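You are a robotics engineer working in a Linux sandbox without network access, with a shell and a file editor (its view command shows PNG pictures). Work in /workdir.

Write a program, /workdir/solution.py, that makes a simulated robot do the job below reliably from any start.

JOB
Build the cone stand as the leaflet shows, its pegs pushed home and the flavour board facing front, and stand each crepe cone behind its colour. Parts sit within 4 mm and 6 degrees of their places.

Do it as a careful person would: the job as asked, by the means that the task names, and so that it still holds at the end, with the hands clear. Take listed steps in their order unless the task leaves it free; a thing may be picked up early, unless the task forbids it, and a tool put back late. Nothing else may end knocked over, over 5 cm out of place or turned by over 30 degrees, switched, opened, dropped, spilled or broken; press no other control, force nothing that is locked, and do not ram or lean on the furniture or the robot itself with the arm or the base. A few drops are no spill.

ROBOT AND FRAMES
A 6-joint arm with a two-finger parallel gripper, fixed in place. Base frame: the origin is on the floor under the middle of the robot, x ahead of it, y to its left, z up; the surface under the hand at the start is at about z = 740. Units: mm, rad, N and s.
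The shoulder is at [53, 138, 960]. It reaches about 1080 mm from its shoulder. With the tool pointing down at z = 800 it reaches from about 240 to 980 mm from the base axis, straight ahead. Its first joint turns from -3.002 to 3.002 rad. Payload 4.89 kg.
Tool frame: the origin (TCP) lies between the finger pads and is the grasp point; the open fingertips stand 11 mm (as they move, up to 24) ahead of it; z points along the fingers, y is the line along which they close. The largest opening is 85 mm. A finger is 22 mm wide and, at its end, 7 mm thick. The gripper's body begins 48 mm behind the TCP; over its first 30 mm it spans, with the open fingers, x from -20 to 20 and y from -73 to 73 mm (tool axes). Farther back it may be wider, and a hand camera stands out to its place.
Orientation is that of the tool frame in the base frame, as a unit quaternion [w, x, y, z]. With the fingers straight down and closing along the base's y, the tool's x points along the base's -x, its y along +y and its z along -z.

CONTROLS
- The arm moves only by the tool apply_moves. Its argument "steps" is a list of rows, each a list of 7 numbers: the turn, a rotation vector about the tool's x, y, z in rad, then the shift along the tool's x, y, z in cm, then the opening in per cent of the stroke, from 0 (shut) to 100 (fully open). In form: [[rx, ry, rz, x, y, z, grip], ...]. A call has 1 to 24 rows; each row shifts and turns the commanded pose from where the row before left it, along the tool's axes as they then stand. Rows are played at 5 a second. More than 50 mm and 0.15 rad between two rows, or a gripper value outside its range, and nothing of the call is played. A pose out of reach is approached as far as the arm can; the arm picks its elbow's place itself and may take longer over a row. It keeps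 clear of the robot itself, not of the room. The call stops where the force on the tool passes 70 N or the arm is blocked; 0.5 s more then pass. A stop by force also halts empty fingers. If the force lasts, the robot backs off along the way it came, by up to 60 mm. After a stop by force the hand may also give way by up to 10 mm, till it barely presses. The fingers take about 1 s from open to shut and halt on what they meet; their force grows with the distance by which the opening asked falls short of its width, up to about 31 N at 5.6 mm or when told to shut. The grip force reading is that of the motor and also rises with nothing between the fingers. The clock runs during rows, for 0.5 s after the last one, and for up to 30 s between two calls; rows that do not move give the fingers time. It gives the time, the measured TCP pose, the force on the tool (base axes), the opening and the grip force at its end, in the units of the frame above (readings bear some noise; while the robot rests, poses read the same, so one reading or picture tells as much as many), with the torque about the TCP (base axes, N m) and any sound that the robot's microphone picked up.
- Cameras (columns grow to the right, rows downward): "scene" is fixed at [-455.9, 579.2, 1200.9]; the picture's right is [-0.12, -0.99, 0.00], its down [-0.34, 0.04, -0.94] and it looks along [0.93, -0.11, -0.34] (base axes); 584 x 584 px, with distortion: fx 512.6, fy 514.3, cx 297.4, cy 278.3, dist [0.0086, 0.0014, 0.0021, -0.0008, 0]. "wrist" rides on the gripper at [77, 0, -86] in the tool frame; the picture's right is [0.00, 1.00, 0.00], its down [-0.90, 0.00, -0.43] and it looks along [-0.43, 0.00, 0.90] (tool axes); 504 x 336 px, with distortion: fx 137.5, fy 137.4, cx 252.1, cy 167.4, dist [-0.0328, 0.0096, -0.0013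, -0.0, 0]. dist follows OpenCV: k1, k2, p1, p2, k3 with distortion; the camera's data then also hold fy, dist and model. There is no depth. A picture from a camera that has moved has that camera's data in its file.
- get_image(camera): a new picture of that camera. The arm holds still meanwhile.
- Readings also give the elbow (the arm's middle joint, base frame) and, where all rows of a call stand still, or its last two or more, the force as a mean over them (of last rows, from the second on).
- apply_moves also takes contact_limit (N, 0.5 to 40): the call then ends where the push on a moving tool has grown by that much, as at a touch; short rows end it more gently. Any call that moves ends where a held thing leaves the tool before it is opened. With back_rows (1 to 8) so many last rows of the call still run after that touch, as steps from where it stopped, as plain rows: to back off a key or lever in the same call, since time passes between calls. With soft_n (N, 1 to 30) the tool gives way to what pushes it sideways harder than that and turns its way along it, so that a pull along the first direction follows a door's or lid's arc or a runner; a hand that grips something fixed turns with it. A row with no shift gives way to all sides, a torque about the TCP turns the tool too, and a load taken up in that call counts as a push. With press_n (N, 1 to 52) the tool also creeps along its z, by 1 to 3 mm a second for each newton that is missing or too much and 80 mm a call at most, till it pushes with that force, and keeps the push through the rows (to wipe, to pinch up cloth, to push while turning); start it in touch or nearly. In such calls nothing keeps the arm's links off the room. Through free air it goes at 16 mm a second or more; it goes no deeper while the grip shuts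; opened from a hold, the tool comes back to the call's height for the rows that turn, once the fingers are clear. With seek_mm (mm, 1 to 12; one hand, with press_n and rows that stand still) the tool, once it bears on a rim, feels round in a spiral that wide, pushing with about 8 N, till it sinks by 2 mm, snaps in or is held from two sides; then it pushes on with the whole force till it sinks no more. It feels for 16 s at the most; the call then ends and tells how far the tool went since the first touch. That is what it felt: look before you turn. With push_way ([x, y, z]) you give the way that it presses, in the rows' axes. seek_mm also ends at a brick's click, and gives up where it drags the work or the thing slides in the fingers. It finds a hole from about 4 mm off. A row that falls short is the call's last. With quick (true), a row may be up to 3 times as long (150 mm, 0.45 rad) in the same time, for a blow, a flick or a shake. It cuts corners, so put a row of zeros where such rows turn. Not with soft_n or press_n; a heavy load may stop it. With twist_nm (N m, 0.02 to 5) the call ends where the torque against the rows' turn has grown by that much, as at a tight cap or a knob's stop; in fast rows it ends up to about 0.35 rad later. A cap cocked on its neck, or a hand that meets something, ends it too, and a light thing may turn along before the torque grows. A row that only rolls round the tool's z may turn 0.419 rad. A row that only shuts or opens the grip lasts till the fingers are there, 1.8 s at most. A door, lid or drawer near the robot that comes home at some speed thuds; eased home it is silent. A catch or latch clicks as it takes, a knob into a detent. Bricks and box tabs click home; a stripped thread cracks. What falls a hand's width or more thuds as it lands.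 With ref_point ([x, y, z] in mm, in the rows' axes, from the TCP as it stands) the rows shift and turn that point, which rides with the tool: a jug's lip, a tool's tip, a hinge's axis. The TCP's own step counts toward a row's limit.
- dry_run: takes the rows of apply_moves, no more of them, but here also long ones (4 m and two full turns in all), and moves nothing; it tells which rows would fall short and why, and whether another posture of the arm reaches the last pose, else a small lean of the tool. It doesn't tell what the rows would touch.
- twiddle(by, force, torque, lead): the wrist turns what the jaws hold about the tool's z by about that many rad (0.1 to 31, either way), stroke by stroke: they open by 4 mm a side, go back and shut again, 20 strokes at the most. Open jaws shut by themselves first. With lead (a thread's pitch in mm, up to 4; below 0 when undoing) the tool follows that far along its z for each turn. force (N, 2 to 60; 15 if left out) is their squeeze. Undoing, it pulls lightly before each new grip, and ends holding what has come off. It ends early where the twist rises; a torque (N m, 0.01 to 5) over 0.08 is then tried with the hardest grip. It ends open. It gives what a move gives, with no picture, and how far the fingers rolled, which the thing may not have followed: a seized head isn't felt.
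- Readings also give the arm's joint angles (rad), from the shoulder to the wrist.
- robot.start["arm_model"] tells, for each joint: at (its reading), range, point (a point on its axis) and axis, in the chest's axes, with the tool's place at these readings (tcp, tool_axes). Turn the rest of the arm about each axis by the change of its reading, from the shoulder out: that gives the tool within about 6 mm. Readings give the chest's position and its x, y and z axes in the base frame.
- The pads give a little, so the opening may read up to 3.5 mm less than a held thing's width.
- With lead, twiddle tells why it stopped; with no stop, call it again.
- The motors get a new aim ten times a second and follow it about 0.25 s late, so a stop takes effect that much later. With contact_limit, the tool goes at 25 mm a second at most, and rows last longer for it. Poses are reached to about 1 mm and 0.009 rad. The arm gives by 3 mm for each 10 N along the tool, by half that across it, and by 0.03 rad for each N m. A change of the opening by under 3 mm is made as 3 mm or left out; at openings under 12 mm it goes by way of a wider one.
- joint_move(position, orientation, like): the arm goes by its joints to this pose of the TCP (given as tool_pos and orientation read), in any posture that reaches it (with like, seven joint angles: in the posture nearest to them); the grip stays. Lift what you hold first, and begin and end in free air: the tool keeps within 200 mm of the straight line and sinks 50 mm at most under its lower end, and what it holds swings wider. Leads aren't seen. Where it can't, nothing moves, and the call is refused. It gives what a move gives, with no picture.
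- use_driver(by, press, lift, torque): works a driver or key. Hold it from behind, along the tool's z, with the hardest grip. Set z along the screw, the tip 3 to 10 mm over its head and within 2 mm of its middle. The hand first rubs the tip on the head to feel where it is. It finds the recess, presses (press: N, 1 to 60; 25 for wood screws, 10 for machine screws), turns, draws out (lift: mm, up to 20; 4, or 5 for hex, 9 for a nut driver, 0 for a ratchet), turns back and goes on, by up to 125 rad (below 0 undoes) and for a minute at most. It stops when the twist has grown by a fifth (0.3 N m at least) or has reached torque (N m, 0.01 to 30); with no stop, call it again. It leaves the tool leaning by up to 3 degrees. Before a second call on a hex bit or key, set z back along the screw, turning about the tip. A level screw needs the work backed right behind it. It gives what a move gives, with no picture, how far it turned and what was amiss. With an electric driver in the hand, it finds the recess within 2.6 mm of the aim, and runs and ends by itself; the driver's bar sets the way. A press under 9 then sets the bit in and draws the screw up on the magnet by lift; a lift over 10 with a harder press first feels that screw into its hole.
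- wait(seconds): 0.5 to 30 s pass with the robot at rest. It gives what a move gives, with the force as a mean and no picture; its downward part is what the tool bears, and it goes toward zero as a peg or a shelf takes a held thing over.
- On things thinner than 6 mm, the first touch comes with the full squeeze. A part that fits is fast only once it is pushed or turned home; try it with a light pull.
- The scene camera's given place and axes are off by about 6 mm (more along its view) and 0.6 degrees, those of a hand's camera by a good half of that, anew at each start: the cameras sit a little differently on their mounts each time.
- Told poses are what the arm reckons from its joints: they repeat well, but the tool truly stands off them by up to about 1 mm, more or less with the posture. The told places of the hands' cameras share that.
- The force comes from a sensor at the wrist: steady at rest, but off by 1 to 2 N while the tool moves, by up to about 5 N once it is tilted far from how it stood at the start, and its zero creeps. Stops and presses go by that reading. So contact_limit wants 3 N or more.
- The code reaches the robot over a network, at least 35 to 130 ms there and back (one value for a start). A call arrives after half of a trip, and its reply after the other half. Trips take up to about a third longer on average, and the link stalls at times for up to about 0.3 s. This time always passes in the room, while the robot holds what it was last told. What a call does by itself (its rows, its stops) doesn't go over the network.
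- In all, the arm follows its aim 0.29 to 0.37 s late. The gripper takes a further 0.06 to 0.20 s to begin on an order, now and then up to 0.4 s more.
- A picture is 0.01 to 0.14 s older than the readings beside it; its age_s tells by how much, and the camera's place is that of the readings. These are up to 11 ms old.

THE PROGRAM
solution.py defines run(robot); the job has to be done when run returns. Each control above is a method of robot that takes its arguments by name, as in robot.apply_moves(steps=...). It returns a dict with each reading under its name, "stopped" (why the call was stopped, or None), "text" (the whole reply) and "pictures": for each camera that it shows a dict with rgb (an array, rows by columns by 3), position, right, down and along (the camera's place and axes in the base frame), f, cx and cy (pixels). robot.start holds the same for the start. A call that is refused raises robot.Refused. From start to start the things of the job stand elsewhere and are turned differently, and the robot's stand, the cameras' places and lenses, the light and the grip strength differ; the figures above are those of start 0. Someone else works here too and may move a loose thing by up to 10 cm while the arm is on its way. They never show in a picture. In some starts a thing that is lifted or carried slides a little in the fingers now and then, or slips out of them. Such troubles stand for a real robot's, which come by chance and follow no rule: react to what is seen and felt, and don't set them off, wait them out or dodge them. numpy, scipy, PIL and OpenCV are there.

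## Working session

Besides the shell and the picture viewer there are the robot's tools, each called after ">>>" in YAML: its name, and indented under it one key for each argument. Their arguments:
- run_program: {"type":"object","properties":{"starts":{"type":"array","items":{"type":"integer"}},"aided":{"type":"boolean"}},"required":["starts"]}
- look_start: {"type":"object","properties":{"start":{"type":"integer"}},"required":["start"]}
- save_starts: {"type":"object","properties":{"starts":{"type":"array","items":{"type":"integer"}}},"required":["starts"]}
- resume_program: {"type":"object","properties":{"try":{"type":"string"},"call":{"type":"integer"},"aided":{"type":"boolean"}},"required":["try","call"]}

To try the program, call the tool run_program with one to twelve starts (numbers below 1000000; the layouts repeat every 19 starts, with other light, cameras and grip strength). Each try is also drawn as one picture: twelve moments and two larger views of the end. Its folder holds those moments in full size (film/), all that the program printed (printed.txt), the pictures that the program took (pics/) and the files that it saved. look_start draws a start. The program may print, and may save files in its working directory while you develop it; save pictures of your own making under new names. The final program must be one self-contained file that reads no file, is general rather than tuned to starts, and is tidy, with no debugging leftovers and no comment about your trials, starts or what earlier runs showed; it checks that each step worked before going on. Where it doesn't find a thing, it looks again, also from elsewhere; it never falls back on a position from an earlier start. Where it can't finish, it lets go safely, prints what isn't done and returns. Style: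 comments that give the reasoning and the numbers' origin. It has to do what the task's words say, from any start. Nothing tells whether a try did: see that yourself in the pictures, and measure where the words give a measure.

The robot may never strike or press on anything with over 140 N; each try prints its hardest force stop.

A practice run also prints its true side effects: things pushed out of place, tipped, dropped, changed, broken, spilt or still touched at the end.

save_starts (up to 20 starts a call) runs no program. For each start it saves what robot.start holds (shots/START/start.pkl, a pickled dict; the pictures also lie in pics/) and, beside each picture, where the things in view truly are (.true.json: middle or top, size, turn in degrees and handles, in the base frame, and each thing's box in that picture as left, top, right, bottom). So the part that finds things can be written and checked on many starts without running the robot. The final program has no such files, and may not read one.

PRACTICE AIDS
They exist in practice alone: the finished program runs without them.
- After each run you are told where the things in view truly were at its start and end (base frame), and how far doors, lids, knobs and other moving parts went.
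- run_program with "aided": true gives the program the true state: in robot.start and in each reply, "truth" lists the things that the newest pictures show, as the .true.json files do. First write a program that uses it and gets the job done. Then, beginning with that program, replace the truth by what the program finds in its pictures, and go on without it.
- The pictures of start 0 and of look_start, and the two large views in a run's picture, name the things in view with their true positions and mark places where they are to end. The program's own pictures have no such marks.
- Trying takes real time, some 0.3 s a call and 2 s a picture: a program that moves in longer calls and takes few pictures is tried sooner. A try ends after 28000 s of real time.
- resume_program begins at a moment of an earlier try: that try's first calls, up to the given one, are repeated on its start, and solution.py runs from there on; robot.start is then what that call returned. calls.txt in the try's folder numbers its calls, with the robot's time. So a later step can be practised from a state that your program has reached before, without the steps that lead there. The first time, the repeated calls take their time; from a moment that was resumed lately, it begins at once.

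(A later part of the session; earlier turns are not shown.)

```bash
cd /workdir && cat src/c_arm.py src/e_plan.py
```

```text
# -------------------------------------------------------------------------------------- arm

DOWN = pose(turn=(0, np.pi, 0))


def down(place, yaw, tilt=0.):
    """The tool pointing down, with the camera on the side opposite to the heading yaw. A tilt
    about the closing line swings the fingers toward that heading."""
    return level(place, yaw) @ DOWN @ pose(turn=(0, -tilt, 0))


class Arm:
    """Moves the tool to poses of the base frame, and takes the hand camera's pictures."""
    ROLL_LIMIT = 3.02  # the last joint turns 3.054 rad either way
    BEND = .3  # rad that the elbow keeps from straight, where the arm gets slow and soft
    FOLDED = 230.  # the wrist comes no nearer to the shoulder than this
    GIRTH = 62.  # radius of a ball round each housing of the wrist
    HAND = hand_points(85)

    def __init__(self, robot):
        self.robot, self.mount = robot, Mount()
        self.reading = robot.start
        self.aim = self.at
        self.opening = 85.
        self.walls = []
        self.least_width = -np.inf  # if the fingers are closer than this, their part is gone
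        self.random = np.random.default_rng(0)  # so that a repeated look is from elsewhere
        model = robot.start["arm_model"]
        points, axes = np.array(model["point"]), np.array(model["axis"])

        def between(a, b, axis):
            return norm(np.cross(b - a, axis))

        self.root = points[0] + robot.start["chest position"]
        self.offset = (points[5] - points[0]) @ axes[1]
        self.span = np.cos(self.BEND / 2) * (between(points[1], points[3], axes[1])
                                             + between(points[3], points[4], axes[1]))
        self.wrist = abs((points[6] - points[5]) @ axes[5])
        self.hand = between(points[5], np.array(model["tcp"]), axes[5])

    @property
    def at(self):
        return tool_pose(self.reading)

    @property
    def width(self):
        return self.reading["width"]

    @property
    def force(self):
        return np.array(self.reading["contact_force"])

    def posture(self, tool):
        """For a tool pose: the first joint's angle, the last one's, how much farther the arm
        could go if it keeps 25 mm from the walls, and the middles of the wrist's housings and
        of the forearm's end."""
        centre = tool[:3, 3] - self.hand * tool[:3, 2] - self.root
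        swing = (np.arctan2(centre[1], centre[0])
                 - np.arcsin(min(self.offset / norm(centre[:2]), 1)))
        side = heading(swing + np.pi / 2)
        out = np.cross(tool[:3, 2], side)
        out /= norm(out)
        roll = np.arctan2(out @ tool[:3, 1], -out @ tool[:3, 0])
        end = centre - self.offset * side - self.wrist * out
        links = self.root + [centre, centre - self.wrist * out, end,
                             end + 80 * (UP - heading(swing))]
        hand = put(tool, self.HAND)
        spare = [far - 25 - max(max(links[:, :2] @ way) + self.GIRTH, (hand[:, :2] @ way).max())
                 for way, far in self.walls]
        return swing, roll, min([self.span - norm(end)] + spare), links

    def can_reach(self, tool):
        _, roll, spare, links = self.posture(tool)
        return spare > 0 and norm(links[2] - self.root) > self.FOLDED and abs(roll) < self.ROLL_LIMIT

    def pulled_in(self, tool):
        """The pose, drawn toward the robot as far as is needed to reach it."""
        inward = (self.root - tool[:3, 3]) * (1, 1, 0)
        for _ in range(200):
            if self.posture(tool)[2] > 0:
                break
            tool = shifted(tool, 3 * inward / norm(inward))
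        return tool

    def split(self, tool):
        """The tool's heading, counted the way the last joint can go, and its lean."""
        lean = Rotation.align_vectors(tool[:3, 2], -UP)[0]
        upright = lean.as_matrix().T @ tool[:3, :3]
        swing, roll = self.posture(tool)[:2]
        yaw = swing - roll + wrap(np.arctan2(-upright[1, 0], -upright[0, 0]) - swing + roll)
        return yaw, lean.as_rotvec()

    def way(self, goal, step):
        """Poses along the straight way to the goal. The lean is blended in the base frame, so
        the wrist goes straight too and stays in reach. Long ways start and end at half speed."""
        (yaw, lean), (end_yaw, end_lean) = self.split(self.aim), self.split(goal)
        line = goal[:3, 3] - self.aim[:3, 3]
        n = int(max(norm(line) / step, (abs(end_yaw - yaw) + norm(end_lean - lean)) / .135)) + 1
        shares = np.r_[0, .5, np.ones(n - 1), .5] if step > 20 else np.r_[0, np.ones(n)]
        return [pose(self.aim[:3, 3] + f * line, lean + f * (end_lean - lean))
                @ down(0 * UP, yaw + f * (end_yaw - yaw)) for f in np.cumsum(shares) / n]

    def play(self, rows, **options):
        grip = float(np.clip(self.opening / .85, 0, 100))
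        for i in range(0, len(rows), 24):
            steps = [[*map(float, row), grip] for row in rows[i:i + 24]]
            try:
                self.reading = self.robot.apply_moves(steps=steps, **options)
            except self.robot.Refused as refusal:
                self.aim = self.at
                raise Trouble(f"a move was refused ({refusal})") from refusal
            stopped = self.reading["stopped"] or ""
            gone = "left the tool" in stopped or self.width < self.least_width
            if gone or stopped:
                self.aim = self.at  # after a stop the robot goes on from where it stands
                if gone:
                    raise Dropped("the part slipped out of the fingers")
                return False
        return True

    def go(self, goal, step=40., rest=0, **options):
        """Moves straight to the goal, step mm a row. Tells whether it got there unstopped."""
        way = self.way(goal, step)
        changes = [inv(last) @ at for last, at in zip(way, way[1:])] + [np.eye(4)] * rest
        there = self.play([[*turn_of(c), *c[:3, 3] / 10] for c in changes], **options)
        miss = inv(goal) @ self.at
        if not there or norm(miss[:3, 3]) > 8 or norm(turn_of(miss)) > .04:
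            trace("short", miss[:3, 3], turn_of(miss), self.posture(goal)[:3], np.array(self.reading["joint angles"]), self.reading["text"][-200:].replace("\n", " ")) if there else 0
            self.aim = self.at
            return False
        # Rows are relative, so the reckoned aim is drawn toward the readings lest it drift;
        # only by a part, as a single reading may lie 0.5 mm or 0.0045 rad off the aim.
        free = norm(miss[:3, 3]) < 1.5 or not options
        self.aim = goal @ pose(.3 * free * miss[:3, 3], .3 * free * turn_of(miss))
        return True

    def move(self, goal, **options):
        if not self.go(goal, **options):
            raise Trouble(f"a move was cut short ({self.reading['stopped']})")

    def by(self, motion, **options):
        """Moves the tool from where it stands by a motion given in the base frame."""
        self.aim = self.at
        return self.go(motion @ self.aim, **options)

    def centre(self, point, target):
        """Brings a point that rides on the tool to within 0.2 mm of the plumb line through the
        target. Steps under 1 mm are not followed, so each correction is made as a small hop."""
        for _ in range(5):
            miss = target - put(self.at, point)
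            if norm(miss[:2]) < .2 and abs(miss[2]) < 1:
                break
            hop = np.array([miss + 4 * UP, 0 * UP, -4 * UP, 0 * UP]) @ self.at[:3, :3] / 10
            self.play(np.c_[0 * hop, hop])
        self.aim = self.at

    def grip(self, opening):
        self.opening = opening
        self.play([np.zeros(6)])
        return self.width

    def look(self):
        picture = self.robot.get_image(camera="wrist")["pictures"]["wrist"]
        return View(picture, self.reading, self.mount)


# ------------------------------------------------------------------------- grips and places

class Grip:
    """A way to hold a part, given by where the shut fingertips stand, the hand's heading and
    its tilt, all in the part's frame, or on the table when the part lies there in a rest.
    Only a final grip serves to put the part in its seat."""

    def __init__(self, cost, width, tips, yaw, tilt=0., rest=np.eye(4), final=True):
        self.cost, self.width, self.final = cost, width, final
        self.opening, self.shut, self.widest = width + 14, 0., width + 2.5
        self.tool = inv(rest) @ down(tips, yaw, tilt) @ pose((0, 0, -tip_reach(width)))
        self.pads = pose(12 * UP)  # the point of the tool about which the part swings

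    def passes(self, shape):
        """Whether the open fingers clear the part itself, even if they are 2 mm off."""
        fingers = hand_boxes(self.opening - 4, self.opening)
        return box_gaps(fingers, self.tool, shape.skin, -np.inf).min() > 1

    def askew(self):
        """Rough forms of the grip, to fetch a part from a tight place: out of line with its
        faces, which then take up to 6 mm more room, off their middle, or less deep."""
        for about_x, about_z, shift in itertools.product((0, .35, -.35), (0, .35, -.35),
                                                         (0 * X, 6 * X, -6 * X, -4 * UP)):
            grip, turn = copy.copy(self), (about_x, 0, about_z)
            grip.tool = self.tool @ self.pads @ pose(shift, turn) @ inv(self.pads)
            grip.cost, grip.final = self.cost + 30 * norm(turn) + norm(shift), False
            grip.opening += 10 * norm(turn)
            grip.widest += 12 * norm(turn)
            yield grip


def cone_grip(depth, tilt):
    """A grip by the rim, with the fingertips so far past it. A crepe breaks under the 20 N
    that the jaws give from about a millimetre under a thing's width, so they close only to
    where they touch. The pads stand a little nearer at their tips than at their roots: deep
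    between them, a cone that begins to slide wedges itself."""
    ahead = np.array([np.sin(tilt), 0, -np.cos(tilt)])
    grip = Grip(12 * abs(tilt) + (42 - depth) ** 2 / 20, 50,
                (CONE.RIM - 5) * UP + (depth - 5) * ahead, 0, tilt)
    grip.opening, grip.shut = 59., np.interp(depth, (24, 40), (49, 48.7))
    grip.pads = pose((tip_reach(50) - depth + 5) * UP)
    return grip


def head_grip(yaw, tilt, aside):
    """A peg's head lengthwise, with one finger 1 mm over the shank, which is 8 mm high and
    10 mm wide. It serves to fetch a peg that lies alongside something tall."""
    grip = Grip(12 + abs(aside) / 2, 16, (10.5, 0, 9 + 5 * abs(np.sin(tilt))), yaw, tilt,
                final=False)
    grip.tool = grip.tool @ pose(aside * X)
    return grip


def rescue_grips(name, points, lines, final, rests=slice(None)):
    """Grips over these points of a part that lies in one of its rests, along those of the lines
    (axis, width) that are level then. Taken with the hand tilted one way and put down with it
    tilted the other way, the part makes a quarter turn."""
    shape, grips = KINDS[name].shape, []
    for rest, point, (axis, width) in itertools.product(RESTS[name][rests], points, lines):
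        line, (x, y, z) = rest[:3, :3] @ axis, put(rest, point)
        for side, tilt, clear in itertools.product((QUARTER, -QUARTER),
                                                   (0, .35, -.35, .7, -.7, .87, -.87), (1., 3.5)):
            # A tilted finger, 22 mm wide, comes nearest to the table with one corner.
            tips = (x, y, max(z - 14, 0) + clear + 11 * abs(np.sin(tilt)))
            grip = Grip(8 + 4 * clear, width, tips, np.arctan2(line[1], line[0]) + side, tilt,
                        rest, final)
            if abs(line[2]) < .1 and grip.passes(shape):
                grips.append(grip)
    return grips


BOTH_WAYS = (0., np.pi)
GRIPS = {
    # Across the back tenon: the cheek can't swing, and the camera sees its whole face.
    "cheek": [Grip(0, 26, (0, TENON_Y, SHOULDERS[1] + 3), yaw) for yaw in BOTH_WAYS]
    + rescue_grips("cheek", [(0, TENON_Y, SHOULDERS[1] + 14), (0, -TENON_Y, SHOULDERS[0] + 14)],
                   [(Y, 26)], True),
    "shelf": [Grip(abs(x) / 5 + 30 * abs(tilt), 56, (x, 0, z + 11 * abs(tilt)), yaw, tilt)
              for yaw in BOTH_WAYS for x in (0, -20, 20, -45, 45)
              for z, tilt in ((1.5, 0), (1.5, .4), (1.5, -.4))]
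    + [Grip(15 + abs(x) / 5, 56, (x, 0, 6), yaw) for yaw in BOTH_WAYS for x in (0, -45, 45)]
    # Between its holes and over a long edge, where it has fallen on its side.
    + [Grip(20 + abs(x) / 5, SHELF_THICK, (x, 0, 36), yaw, tilt, rest, final=False)
       for rest in RESTS["shelf"][1:] for yaw in BOTH_WAYS for x in (-34, 34, -96, 96)
       for tilt in (0, .4, -.4, .8, -.8)],
    # The pads end 1.5 mm behind the head's face.
    "peg": [Grip(0, 16, (PEG_HEAD[0] + 12.5, 0, 2), yaw) for yaw in BOTH_WAYS]
    + rescue_grips("peg", [(10.5, 0, 8)], [(Y, 16), (UP, 17)], False)
    + [head_grip(*way) for way in itertools.product((QUARTER, -QUARTER),
                                                    (0, .2, -.2, .35, -.35, .55, -.55), (0, 6, -6))]
    # End to end only where it lies on its side or back: else a finger rides up the shank's tip.
    + rescue_grips("peg", [(0, 0, 5)], [(X, 37)], False, slice(2, None)),
    # By its upper 16 mm only, as the fingers' links have little room in front of the shelf.
    "board": [Grip(abs(x - 25) / 5, 8, (-x * np.cos(yaw), 0, BOARD_HEIGHT - 16), yaw)
              for yaw in BOTH_WAYS for x in (25, 0, 45, -25)]
    + rescue_grips("board", [(x, 0, BOARD_HEIGHT / 2) for x in (-70, 0, 70)],
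                   [(UP, BOARD_HEIGHT), (Y, 8)], False),
    # Far and fallen cones need a tilted hand.
    "cone": [cone_grip(depth, tilt) for depth in (42, 34, 24)
             for tilt in (*np.arange(-7, 8) * .125, -1.35, 1.35)]}
# How far a part rises straight up: out of its holder, and a cone also over the other cones.
LIFTS = {"cheek": 40, "shelf": 30, "peg": 30, "board": 30, "cone": 145}

FOOT = PLINTH_TOP - GROOVE_DEPTH  # the height at which the cheeks and the board stand
ROW_Y = (CHEEK_Y - TENON_Y, CHEEK_Y + TENON_Y)  # front and back
SHELF_TOP = [FOOT + z + SHELF_THICK for z in SHOULDERS]
CONE_SINKS = 76.5  # the cone is as wide as its hole this far over its tip
TENON_FACE = CHEEK_X + 4.5
LEAN = .2 * X  # of the board as it is put in: the hand has no room in front of the shelf otherwise

# The leaflet's steps: a kind of part and its seat, which is a pose in the plinth's frame.
STEPS = ([("cheek", level((x, CHEEK_Y, FOOT))) for x in (CHEEK_X, -CHEEK_X)]
         + [("shelf", level((0, y, top - SHELF_THICK))) for y, top in zip(ROW_Y, SHELF_TOP)]
         + [("peg", level((0, y, top), yaw) @ pose((TENON_FACE - PEG_HEAD[0]) * X))
            for y, top in zip(ROW_Y, SHELF_TOP) for yaw in BOTH_WAYS]
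         + [("board", level((0, BOARD_Y, FOOT)))]
         + [("cone", level((x, ROW_Y[row], SHELF_TOP[row] - CONE_SINKS)))
            for row in (1, 0) for x in (0, -HOLE_PITCH, HOLE_PITCH)])


# --------------------------------------------------------------------------------- planning

class Planner(Scene):
    """Chooses grips, and stops on the way for parts that must be turned over first."""
    # Gaps for the hand's boxes and the wrist: those that are wished for, and the least. The
    # boxes of the slanting links have empty corners.
    WISHED = np.array([4, 6, 7, 7, 10, 15, 15, 15, 30])
    LEAST = np.array([0, -1, -2.5, -2.5, -1, 0, 0, 0, 0])
    REGRIP = 70.  # the cost of putting a part down and taking it anew

    def __init__(self, robot):
        super().__init__(robot)
        self.layovers = []  # stops for the part in hand, each with the cost from there on

    def hindrance(self, tool, grip, opening, rise, points):
        """A cost for gripping or letting go at this tool pose: more, the closer things stand,
        the more the hand is tilted, and the nearer its last joint is to its limit."""
        arm = self.arm
        if tool[2, 2] > -.55 or not all(arm.can_reach(shifted(tool, z * UP)) for z in (0, rise)):
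            return np.inf
        gaps = self.gaps(tool, grip.width, opening, points)
        if (gaps < self.LEAST).any():
            return np.inf
        return (((self.WISHED - gaps).clip(0) ** 2 / self.WISHED).sum() + 15 * (1 + tool[2, 2])
                + 4 * max(0., abs(arm.posture(tool)[1]) - 2.5))

    def easiest(self, thing, at, grip, points, taking=False, tool=None):
        """Of the poses that are alike to this one, the least hindered for a grip, with its cost.
        The tool's pose in the part's frame is that of the grip unless it is given."""
        poses = thing.alike(at)
        rise = LIFTS[thing.name] if taking else 100 if thing.name == "cone" else 45
        costs = [self.hindrance(m @ (grip.tool if tool is None else tool), grip,
                                grip.opening if taking else grip.width + 6, rise, points)
                 for m in poses]
        return min(costs), poses[np.argmin(costs)]

    def at_seat(self, thing, seat, grip, points, tool=None):
        """The cost of letting go at the seat, and the best of the seats that are alike."""
        offset = pose(13.5 * UP, LEAN) if thing.name == "board" else np.eye(4)
        if not grip.final:
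            return np.inf, seat
        cost, at = self.easiest(thing, self.plinth.at @ seat @ offset, grip, points, tool=tool)
        return cost, inv(self.plinth.at) @ at @ inv(offset)

    def free_places(self, thing):
        """Two roomy places on the table, well within reach and near the part, and the map."""
        ground = self.ground
        room = ground.room(self.without(thing))
        merit = (np.minimum(room, 150) - abs(norm(ground.grid[..., :2], 2) - 560) / 4
                 - norm(ground.grid - thing.middle, 2) / 15 - 999 * (room < 30))
        places = []
        for _ in range(2):
            places.append(ground.grid[np.unravel_index(merit.argmax(), merit.shape)])
            merit[norm(ground.grid - places[-1], 2) < 120] = -np.inf
        return places, room

    def stops(self, thing):
        """Poses in which the part may be put down; the fingers may keep it 1.5 mm too high."""
        places, room = self.free_places(thing)
        rests = RESTS[thing.name]
        if thing.name == "shelf":  # if it is held by its edge, it is left to fall flat
            rests = [lying(SHELF, X, angle) for angle in (0, .9, -.9)]
        stops = [at @ rest for place in places for at in turned(level(place + 1.5 * UP), 8)
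                 for rest in rests]
        stops = [at for at in stops if room[self.ground.cells(thing.copy(at).skin)].min() > 12]
        if thing.name == "cone":
            stops += [at for at in self.holes if not self.is_taken(thing.copy(at), thing)][-3:]
        return stops

    def detours(self, thing, seat, points):
        """The stops, each with the least cost from there to the seat by up to three more grips,
        and for each grip the least cost that is left once the part is held with it."""
        grips, stops = GRIPS[thing.name], self.stops(thing)
        own = np.array([grip.cost for grip in grips])
        direct = np.array([self.at_seat(thing, seat, grip, points)[0] for grip in grips])
        there = np.zeros((len(stops), len(grips)))
        for i, at in enumerate(stops):
            near = points[norm(points - at[:3, 3], 1) < 480]
            there[i] = [self.easiest(thing, at, grip, near, True)[0] for grip in grips]
        left = direct
        for _ in range(3):
            # A stop from which no way is known is the last resort.
            further = self.REGRIP + (there + own + left).min(1, initial=999)
            left = np.minimum(direct, (there + further[:, None]).min(0, initial=np.inf))
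        return list(zip(further, stops)), left

    def plan(self, thing, seat):
        """The best grip for a loose part. Also notes the stops that may be needed with it."""
        points, grips = self.obstacles(thing), GRIPS[thing.name]
        self.layovers = []

        def cheapest(grips, left):
            best = (np.inf, None, None)
            for i in np.argsort([grip.cost for grip in grips], kind="stable"):
                if grips[i].cost < best[0]:
                    cost, at = self.easiest(thing, thing.at, grips[i], points, True)
                    cost += grips[i].cost
                    if cost < best[0]:
                        best = min(best, (cost + left(i), at, grips[i]), key=lambda b: b[0])
            return best

        cost, at, grip = cheapest(grips, lambda i: self.at_seat(thing, seat, grips[i], points)[0])
        if cost > self.REGRIP:
            self.layovers, left = self.detours(thing, seat, points)
            cost, at, grip = cheapest(grips, lambda i: left[i])
        if not grip and thing.name != "cone":
            rough = [other for grip in grips for other in grip.askew()]
            cost, at, grip = cheapest(rough, lambda i: 0 if rough[i].passes(thing.shape) else np.inf)
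        trace("plan", thing.name, cost, grip and grip.cost, grip and (at @ grip.tool)[2, :3], len(self.layovers))
        if not grip:
            thing.known = False  # it may lie otherwise than it seemed to
            raise Trouble(f"no grip on the {thing.name} is within reach")
        thing.at = at
        return grip

    def destination(self, seat):
        """Where the held part goes next, as it now sits in the fingers: the seat and None, or
        None and a stop."""
        thing, tool, points = self.held, inv(self.hold), self.obstacles()
        cost, seat = self.at_seat(thing, seat, self.grip, points, tool)
        if cost == np.inf and not self.layovers:
            self.layovers = self.detours(thing, seat, points)[0]
        best = (cost, seat, None)
        for further, stop in self.layovers:
            cost, at = self.easiest(thing, stop, self.grip, points, tool=tool)
            best = min(best, (further + cost, None, at), key=lambda b: b[0])
        return best[1:] if best[0] < np.inf else (None, self.as_it_hangs())

    def as_it_hangs(self):
        """A pose on the bare table for the held part, without turning it."""
        thing = self.held.copy(self.arm.at @ self.hold)
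        lowest = min(thing.skin[:, 2].min(), put(self.arm.at, hand_points(85))[:, 2].min())
        return shifted(thing.at, self.free_places(thing)[0][0] - (*thing.middle[:2], lowest))
```

```bash
cd /workdir && cat src/d_scene.py
```

```text
# ------------------------------------------------------------------------------------ scene

MIDDLE = np.array([480., 400.])  # of the area that the arm reaches on the table
COUNTS = {"shelf": 2, "cheek": 2, "board": 1, "peg": 4, "cone": 6}
FLAVOURS = ["red", "yellow", "brown"]
# Shares of edge points that agree. Right fits reach 0.65 to 0.95 and wrong ones mostly under
# 0.5, but a shelf that is off by one hole reaches 0.7.
SEEN, SURE = .58, .8
# How far a part may turn out to sit differently in the pads: mm across, along the closing line
# and down, then rad about these. A peg is too small to be measured there, and the board shows
# only its edge; their heights are felt instead.
PLAY = {"cheek": (4, .4, 4, .01, .04, .01), "shelf": (4, .4, 4, .002, .04, .002),
        "cone": (4, .4, 4, .05, .04, .05)}


def favourite(scores):
    """The index of the best score; the first, which stands for no change, wins a near tie."""
    return int(np.argmax(np.array(scores) - .03 * (np.arange(len(scores)) > 0)))


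def groove_darkness(views, plinth):
    """How much darker than the wood behind it the board's groove is, if the plinth lies at
    about this pose. The groove is sought up to 8 mm to either side."""
    strip = np.stack(np.meshgrid(np.arange(-80, 81, 8), np.arange(-8, 25, 2) + BOARD_Y,
                                 [PLINTH_TOP]), -1)[:, :, 0]
    lights = [np.median(view.sample("tint", put(plinth, strip))[..., 2], 1) for view in views]
    return np.median([np.median(light[-5:]) - light[:9].min() for light in lights])


def share_out(names, red, yellow):
    """Gives each of some things one of the names, by how red and how yellow it looks."""
    merit = np.array([{"red": red, "yellow": yellow, "brown": 0 * red}[name] for name in names])
    return [names[i] for i in linear_sum_assignment(merit.T, maximize=True)[1]]


class Scene:
    """What is known of the table, and the looks and moves that keep it up to date."""
    HIGH = 255.  # over the table: the empty hand clears the back row of cones, at 216 mm

    def __init__(self, robot):
        self.arm = Arm(robot)
        self.table = 740.
        self.plinth, self.ground = None, None
        self.loose, self.built, self.fixtures = [], [], []
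        self.holes = []  # of the tray, as the poses of the cones that stood in them
        self.held, self.grip, self.hold = None, None, None  # hold: the part's pose in the tool

    @property
    def things(self):
        return [t for t in [self.plinth] + self.built + self.loose + self.fixtures
                if t and t.known]

    def without(self, thing):
        return [t for t in self.things if t is not thing]

    def obstacles(self, thing=None):
        """Points on all other things; those that are being sought may still be where they were."""
        guessed = [t for t in self.loose if not t.known and t is not thing]
        return np.vstack([np.zeros((1, 3))] + [t.skin for t in self.without(thing) + guessed])

    def upright(self, thing):
        """Whether the part stands as the kit is laid out."""
        return (lean_of(thing.at) < .06
                and abs(thing.place[2] - self.table - KINDS[thing.name].foot) < 6)

    # ---------------------------------------------------------------------------- moving

    def gaps(self, tool, width, opening, points):
        """How far each box of the hand, and last the wrist, is from the points and the table."""
        links = self.arm.posture(tool)[3]
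        wrist = min(cdist(links, points[::4]).min(), links[:, 2].min() - self.table)
        near = points[cdist(points, tool[None, :3, 3] - 90 * tool[:3, 2])[:, 0] < 180]
        return np.r_[box_gaps(hand_boxes(width, opening), tool, near, self.table),
                     wrist - Arm.GIRTH]

    def headroom(self, way):
        """For each pose of a way, the height at which the tool is 20 mm clear of everything."""
        arm, points, cell = self.arm, self.obstacles(), 5
        heights = np.full((600, 600), self.table, np.float32)
        np.maximum.at(heights, tuple((points[:, :2].T / cell + 300).astype(int)), points[:, 2])
        heights = cv2.dilate(heights, np.ones((9, 9)))
        moving = np.vstack([hand_points(arm.width), hand_points(arm.opening)]
                           + ([put(self.hold, self.held.shape.skin)] if self.held else []))
        ball = Arm.GIRTH * np.c_[circle(0, 0, .7, 8), -np.ones(8)]
        needed = []
        for at in way:
            points = np.vstack([put(at, moving), *(arm.posture(at)[3][:, None] + ball)])
            below = heights[tuple((points[:, :2].T / cell + 300).astype(int))]
            needed.append(at[2, 3] + (below - points[:, 2]).max() + 20)
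        return np.array(needed)

    def travel(self, goal):
        """Rises, crosses over what is in the way, and comes down at the goal. A part is carried
        low for as long as the way is free, so that it hasn't far to fall."""
        def at_height(at, z):
            return arm.pulled_in(shifted(at, (z - at[2, 3]) * UP))

        arm = self.arm
        far = norm((goal - arm.aim)[:2, 3])
        if far > 15 or norm(turn_of(inv(goal) @ arm.aim)) > .15:
            way = arm.way(goal, 15)
            needed = self.headroom(way)
            height = max(needed.max(), self.table + self.HIGH * (far > 200 and not self.held))
            low = max(arm.aim[2, 3], needed[0])
            free = np.argmax(needed > low) - 2
            if self.held and free > 3 and low < height - 50:
                arm.move(at_height(arm.aim, low))
                arm.move(at_height(way[free], low))
            for end in (arm.aim, goal):
                if end[2, 3] < height:
                    arm.move(at_height(end, height))
        arm.move(goal, rest=1)

    def look(self):
        view = self.arm.look()
        if self.held:
            self.held.at = view.tool @ self.hold
        return view

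    def look_from(self, goal):
        self.travel(self.arm.pulled_in(goal))
        return self.look()

    def look_around(self, place, height, radius=115.):
        """Pictures from four sides of a place, with the camera this high over the table or as
        much higher as keeps the hand 20 mm clear. It sits 77 mm beside and 86 mm over the TCP."""
        arm, points, views = self.arm, self.obstacles(), []
        if not self.held:
            arm.opening = 85.
        swing = arm.posture(down(place, 0))[0] + arm.random.uniform(-.3, .3)
        for yaw in swing + np.array([-2.3, -.77, .77, 2.3]):
            # A held part fills the picture's middle, so the place is then passed on one side.
            offset = put(level(0, yaw), (77 - radius, 120 * bool(self.held), 0))
            tool = arm.pulled_in(down((*(place + offset)[:2], self.table + height - 86), yaw))
            while self.gaps(tool, 0, 85, points).min() < 20:
                tool = arm.pulled_in(shifted(tool, 10 * UP))
            views.append(self.look_from(tool))
        return views

    def overview(self, shift=0.):
        """Pictures of the whole table from high above; a shift gives other points of view."""
        return [self.look_from(down((r - 600 * abs(shift)) * heading(az + shift)
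                                    + (self.table + 360) * UP, az + 3 * shift, tilt))
                for az, r, tilt in ((.1, 630, 0), (.47, 600, 0), (.87, 600, 0), (1.31, 640, 0),
                                    (1.22, 760, .26), (.73, 720, .26), (.26, 780, .26))]

    # ------------------------------------------------------------------------- surveying

    def survey(self):
        """Finds the parts that aren't known yet, their holders, the leaflet and the bare table.
        It looks up to three times, from other places each time."""
        views = []
        for shift in (0, .2, -.2):
            views += self.overview(shift)
            if not self.plinth:
                self.arm.mount.green = np.median([view.greenest() for view in views], 0)
                self.arm.walls = Ground(views, self.table, ()).walls()
                self.calibrate(find(KINDS["plinth"], views, self.table, MIDDLE, 620, 2))
            if self.plinth and all([self.discover(name, views) for name in COUNTS]):
                break
        if not self.plinth:
            raise Trouble("the plinth was not found")
        self.ground = Ground(views, self.table, [self.plinth] + self.loose)
        if self.fixtures:
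            return
        self.fixtures = [t for _, t in find(KINDS["leaflet"], views, self.table, MIDDLE, 620, 1)]
        self.holes = [t.at for t in self.loose if t.name == "cone"]
        for kind, name, shape in (("cheek", "rack", RACK), ("board", "holder", HOLDER),
                                  ("cone", "tray", TRAY)):
            parts = [t for t in self.loose if t.name == kind]
            if parts:
                places = np.array([t.place[:2] for t in parts])
                row = np.linalg.svd(places - places.mean(0))[2][0]
                yaw = np.arctan2(row[1], row[0]) if kind == "cone" else yaw_of(parts[0].at)
                self.fixtures.append(Thing(name, shape, level((*places.mean(0), self.table), yaw)))

    def calibrate(self, candidates):
        """Looks at the plinth in four postures, which gives the camera's true mount, the
        table's height, and the side of the plinth that has the board's groove."""
        arm = self.arm
        for _, plinth in candidates:
            swing = arm.posture(down(plinth.place, 0))[0]
            views = [self.look_from(shifted(down(plinth.place + 255 * UP, swing + turn, tilt),
                                            (50 - 280 * tilt) * heading(swing + turn)))
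                     for turn, tilt in ((-1.9, 0), (0, .3), (0, -.45), (1.9, 0))]
            # It may have been moved since the overview.
            found = find(KINDS["plinth"], views, self.table, plinth.place, 130, 1)
            plinth.at = max(turned((found[0][1] if found else plinth).at, 2),
                            key=lambda at: groove_darkness(views, at))
            calibrate(arm.mount, views, plinth)
            trace("calibration", [groove_darkness(views, at) for at in turned(plinth.at, 2)], [agreement([plinth], [view]) for view in views], plinth.place, arm.mount.error[:3, 3])
            if min(agreement([plinth], [view]) for view in views) > SURE:
                self.plinth, self.table = plinth, plinth.place[2]
                return
            arm.mount.error = np.eye(4)

    def is_taken(self, trial, thing=None):
        """Whether the table and the known things fill much of the room that a part would take
        up. Inside a thing lies what it hides from three sides."""
        skin = trial.skin
        taken = skin[:, 2] < self.table - 3
        for other in self.without(thing):
            if other.name == trial.name:
                taken |= KDTree(other.skin).query(skin)[0] < 4
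            local = put(inv(other.at), skin)
            taken |= np.all([other.shape.hides(local, 1e4 * way) for way in (X, Y, UP)], 0)
        return taken.mean() > .4

    def discover(self, name, views):
        """Adds parts of this kind that aren't known yet. Tells whether all are known now."""
        def missing():
            return COUNTS[name] - sum(t.name == name for t in self.built + self.loose)

        kind = KINDS[name]
        if missing():
            for looks, thing in find(kind, views, self.table, MIDDLE, 620, COUNTS[name] + 3, .5):
                score = fit([thing], views, self.things)
                trace("discover", name, looks / kind.least, score, thing.place)
                # Either colours or edges must be good: from so far away, a thin plate's edges
                # merge in a soft picture.
                enough = SEEN - .15 if looks > kind.least else SURE
                if missing() and score > enough and not self.is_taken(thing):
                    self.loose.append(thing)
        return not missing()

    # ------------------------------------------------------------------------- following

    def spot(self, thing, views):
        """Measures a loose part anew, and seeks it nearby if it isn't where it was."""
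        others = self.without(thing)
        best = thing.copy()
        score = fit([best], views, others, frame=level(thing.middle))
        for radius in (40, 130) if self.upright(thing) else ():
            for _, trial in find(KINDS[thing.name], views, self.table, thing.place, radius,
                                 COUNTS[thing.name] + 1):
                # A board looks alike both ways round, but is hardly turned far when it is moved.
                if thing.name == "board":
                    trial.at = min(turned(trial.at, 2), key=lambda at: thing.offset(at)[1])
                agrees = fit([trial], views, others)
                if agrees > score + .05 and not self.is_taken(trial, thing):
                    best, score = trial, agrees
            if score > SURE:
                break
        trace("MOVED" if score > SEEN and norm(best.middle - thing.middle) > 9 else "spot", thing.name, score, best.middle - thing.middle)
        if score > SEEN:
            self.put_right(thing, best.at)
        return score > SEEN

    def put_right(self, thing, at):
        """Notes where a loose part has been found. If a cone stands in another place, the tray
        may have been moved, and it is no longer sure which cone is which."""
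        moved = norm(at[:2, 3] - thing.place[:2]) > 20
        thing.at, thing.known = at, True
        thing.sunk = KINDS[thing.name].sunk * self.upright(thing)
        if moved and thing.name == "cone" and thing.sunk:
            for other in self.loose:
                other.colour = None if other.sunk else other.colour

    def settled(self, thing):
        """The part laid down exactly, if it is nearly in one of its ways of lying on the table,
        or of standing in its holder."""
        place = (*thing.middle[:2], self.table)
        ways = [thing.copy(level(place, yaw_of(thing.at @ inv(rest))) @ rest)
                for rest in RESTS[thing.name] + [level(KINDS[thing.name].foot * UP)]
                if lean_of(thing.at @ inv(rest)) < .15]
        ways = [way for way in ways if norm(way.middle - thing.middle) < 5]
        return min(ways, key=lambda way: norm(way.middle - thing.middle), default=None)

    def guesses(self, thing, views, centre, radius):
        """Poses in which a part is likely to be: as it was, as the kit is laid out, or seated."""
        poses = [thing.at] + [self.plinth.at @ seat for name, seat in STEPS if name == thing.name]
        poses += [t.at for _, t in find(KINDS[thing.name], views, self.table, centre, radius,
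                                        COUNTS[thing.name] + 1)]
        return [at for at in poses if abs(at[:2, 3] - centre[:2]).max() < radius]

    def locate(self, thing, views, centre, radius):
        """A part that may lie in any way within a square round the centre, or None. It has to
        fit the pictures' edges, and to fill room in which they show something new."""
        others, trials = self.without(thing), []
        maps = [novelty(view, thing.name, others, self.ground) for view in views]
        for at in (self.guesses(thing, views, centre, radius)
                   + seek(thing, views, maps, self.table, centre, radius)[:10]):
            trial = Thing(thing.name, thing.shape, at)
            score = fit([trial], views, others, ANY_WAY, frame=level(trial.middle))
            if thing.name == "shelf" and trial.at[2, 2] < 0:
                trial.at = trial.at @ pose(SHELF_THICK * UP, np.pi * X)
            if thing.name == "cone":  # its x is made to point down, as in its way of lying
                trial.at = trial.at @ level(0, np.arctan2(-trial.at[2, 1], -trial.at[2, 0]))
            trials.append((score, trial))
            trial = self.settled(trial)
            if trial:
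                trials.append((fit([trial], views, others, frame=level(trial.middle)) + .04, trial))
        trials = [(score, newness(trial, views, maps, others), trial) for score, trial in trials
                  if score > SEEN and not self.is_taken(trial, thing)]
        trials = sorted([t for t in trials if t[1] > .54], key=lambda t: -t[0] - t[1])
        trace("locate", thing.name, *[np.r_[s, f, t.middle, t.at[2, :3]] * (100, 100, 1, 1, 1, 1, 1, 1) for s, f, t in trials[:3]])
        return trials[0][2] if trials else None

    def search(self, thing):
        """Looks for a part that has fallen or been moved: round the place where it was last,
        then all over the table. Where it is found, it is measured from close by."""
        size = np.ptp(thing.shape.skin, axis=0).max()
        last = np.r_[thing.middle[:2], self.table + 60]
        everywhere = [np.r_[MIDDLE + step, last[2]]
                      for step in itertools.product((-300, 0, 300), repeat=2)]
        for places in ([last], everywhere):
            views = self.overview() if places is everywhere else self.look_around(last, 360)
            self.see_stand(views)
            for place in sorted(places, key=lambda p: norm(p - last)):
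                found = self.locate(thing, views, place, 170 + size / 2)
                if found:
                    close = self.look_around(found.middle,
                                             found.middle[2] - self.table + 130 + size / 2)
                    self.see_stand(close)
                    found = self.locate(found, close, found.middle, 30 + size * .7)
                if found:
                    self.put_right(thing, found.at)
                    if thing.name == "board":
                        self.read_board(thing, close)
                    return
        raise Trouble(f"the {thing.name} was not found")

    def see_stand(self, views):
        """Measures the stand anew, and seeks it nearby if it has been moved."""
        frame = [self.plinth] + [t for t in self.built if t.name in ("cheek", "shelf")]
        others = [t for t in self.things if t not in frame] + [self.held] * bool(self.held)
        if min(norm(view.eye - self.plinth.place) for view in views) > 450:
            return False

        def attempt(at):
            change = at @ inv(self.plinth.at)
            group = [t.copy(change @ t.at) for t in frame]
            return fit(group, views, others, (8, 8, 1, 0, 0, .1)), group[0].at

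        score, at = attempt(self.plinth.at)
        if score < SEEN:
            # The plinth looks much alike both ways round, but is hardly turned far.
            guesses = [min(turned(t.at, 2), key=lambda at: self.plinth.offset(at)[1])
                       for _, t in find(KINDS["plinth"], views, self.table, at[:3, 3], 130, 1)]
            guesses += [at @ level((x, y, 0), yaw) for x in (-15, 0, 15) for y in (-15, 0, 15)
                        for yaw in (-.07, 0, .07)]
            score, at = max([(score, at)] + [attempt(g) for g in guesses], key=lambda a: a[0])
        change = at @ inv(self.plinth.at)
        trace("STAND" if score > SEEN and norm(at[:3, 3] - self.plinth.place) > 6 else "stand", score, (inv(self.plinth.at) @ at)[:3, 3], turn_of(change)[2])
        if score > SEEN:
            for thing in [self.plinth] + self.built:
                thing.at = change @ thing.at
        return score > SEEN

    def square(self):
        """Flat pads leave a held part no offset along, and no turn but about, the closing line."""
        across = self.hold[:3, :3] @ self.grip.tool[:3, 1]
        skew = Rotation.align_vectors([0, 1, 0], across)[0].as_rotvec()
        pads = self.grip.pads
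        self.hold = pads @ pose(turn=skew) @ inv(pads) @ self.hold
        self.hold[1, 3] -= (self.hold @ self.grip.tool @ pads)[1, 3]

    def see_held(self, view):
        """Measures the part in the fingers. It may have slid down in them, or swung. Tells
        whether it was seen."""
        thing = self.held
        if thing.name not in PLAY:
            return True
        before = self.hold  # trace
        self.square()
        # A frame between the pads, with its y along the closing line and its z downward.
        pads = view.tool @ self.grip.pads
        pads = pads @ pose(turn=np.arctan2(-pads[2, 0], -pads[2, 2]) * Y)

        def trials(slides, swings):
            between = inv(pads) @ view.tool @ self.hold
            return [thing.copy(pads @ pose(slid * UP, swung * Y) @ between)
                    for slid in slides for swung in swings]

        def best_of(trials):
            scores = [fit([t], [view], self.things, PLAY[thing.name], (3, 2, 1.5, 1.5), pads)
                      for t in trials]
            return max(scores), trials[favourite(scores)]

        score, best = best_of(trials((0, 4, 8, 12), (0, .05, -.05)))
        if score < SURE + .08:
            wider = (trials(range(-8, 40, 4), np.arange(-.3, .31, .06)) if thing.name == "cone"
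                     else []) + trials((0, 5, 10, 15), np.arange(-1.6, 1.6, .04))
            other = best_of(sorted(wider, key=lambda t: -agreement([t], [view], self.things))[:8])
            if other[0] > max(score, SEEN) + .12:
                score, best = other
                trace("SWUNG", thing.name, score)
        if score > SEEN:
            self.hold = inv(view.tool) @ best.at
        thing.at = view.tool @ self.hold
        P = self.grip.pads  # trace
        d = inv(P) @ self.hold @ inv(before) @ P  # trace
        trace("held", score, d[:3, 3], turn_of(d), (inv(P) @ self.hold @ self.grip.tool @ P)[:3, 3])
        return score > SEEN

    # --------------------------------------------------------------------------- colours

    def read_board(self, board, views):
        """Turns the board's pose so that its print is at the front and upright, and notes the
        colours. Each patch is about 50 mm wide, between 25 and 53 mm up."""
        # The blank back is even; on the front, yellow has far less blue than the others.
        board.colour, contrast = None, .2
        spots = np.array([(x, -4.6, z) for x in range(-15, 16, 5) for z in (36, 41, 46)])
        for at in turned(board.at, 2) + turned(board.at @ pose(BOARD_HEIGHT * UP, np.pi * X), 2):
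            # At a grazing angle the print merges with the white edge.
            eyes = put(inv(at), [view.eye for view in views]) - board.shape.middle
            facing = [view for view, eye in zip(views, eyes) if -eye[1] > .25 * norm(eye)]
            patches = [samples("tint", facing, put(at, spots + x * X), [board] + self.things)
                       for x in (-58, 0, 58) if facing]
            if min(map(len, patches), default=0) > 9:
                red, blue, _ = np.transpose([np.median(p, 0) for p in patches])
                trace("patches", red, blue)
                if np.ptp(blue) > contrast:
                    best, board.colour, contrast = at, share_out(FLAVOURS, red, -blue), np.ptp(blue)
        if board.colour:
            board.at = best

    def read_cones(self, cones, views):
        """Notes the cones' colours by the fruit round the cream. Against the table, only the red
        fruit is redder than 1, and only the yellow has no parts darker than -0.55."""
        fruit = np.vstack([np.c_[circle(0, 0, r), np.full(24, CONE.RIM + 1)] for r in (13, 16, 19)])
        seen = [samples("tint", views, put(cone.at, fruit), ()) for cone in cones]
        if min(map(len, seen)) < 50:
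            return
        names = FLAVOURS * 2
        for other in self.built + self.loose:
            if other.name == "cone" and other not in cones and other.colour in names:
                names.remove(other.colour)
        red = np.array([np.quantile(s[:, 0], .9) for s in seen]) - 1
        yellow = np.array([np.quantile(s[:, 2], .2) for s in seen]) + .55
        trace("fruit", red, yellow)
        for cone, colour in zip(cones, share_out(names, red, yellow)):
            cone.colour = colour
```

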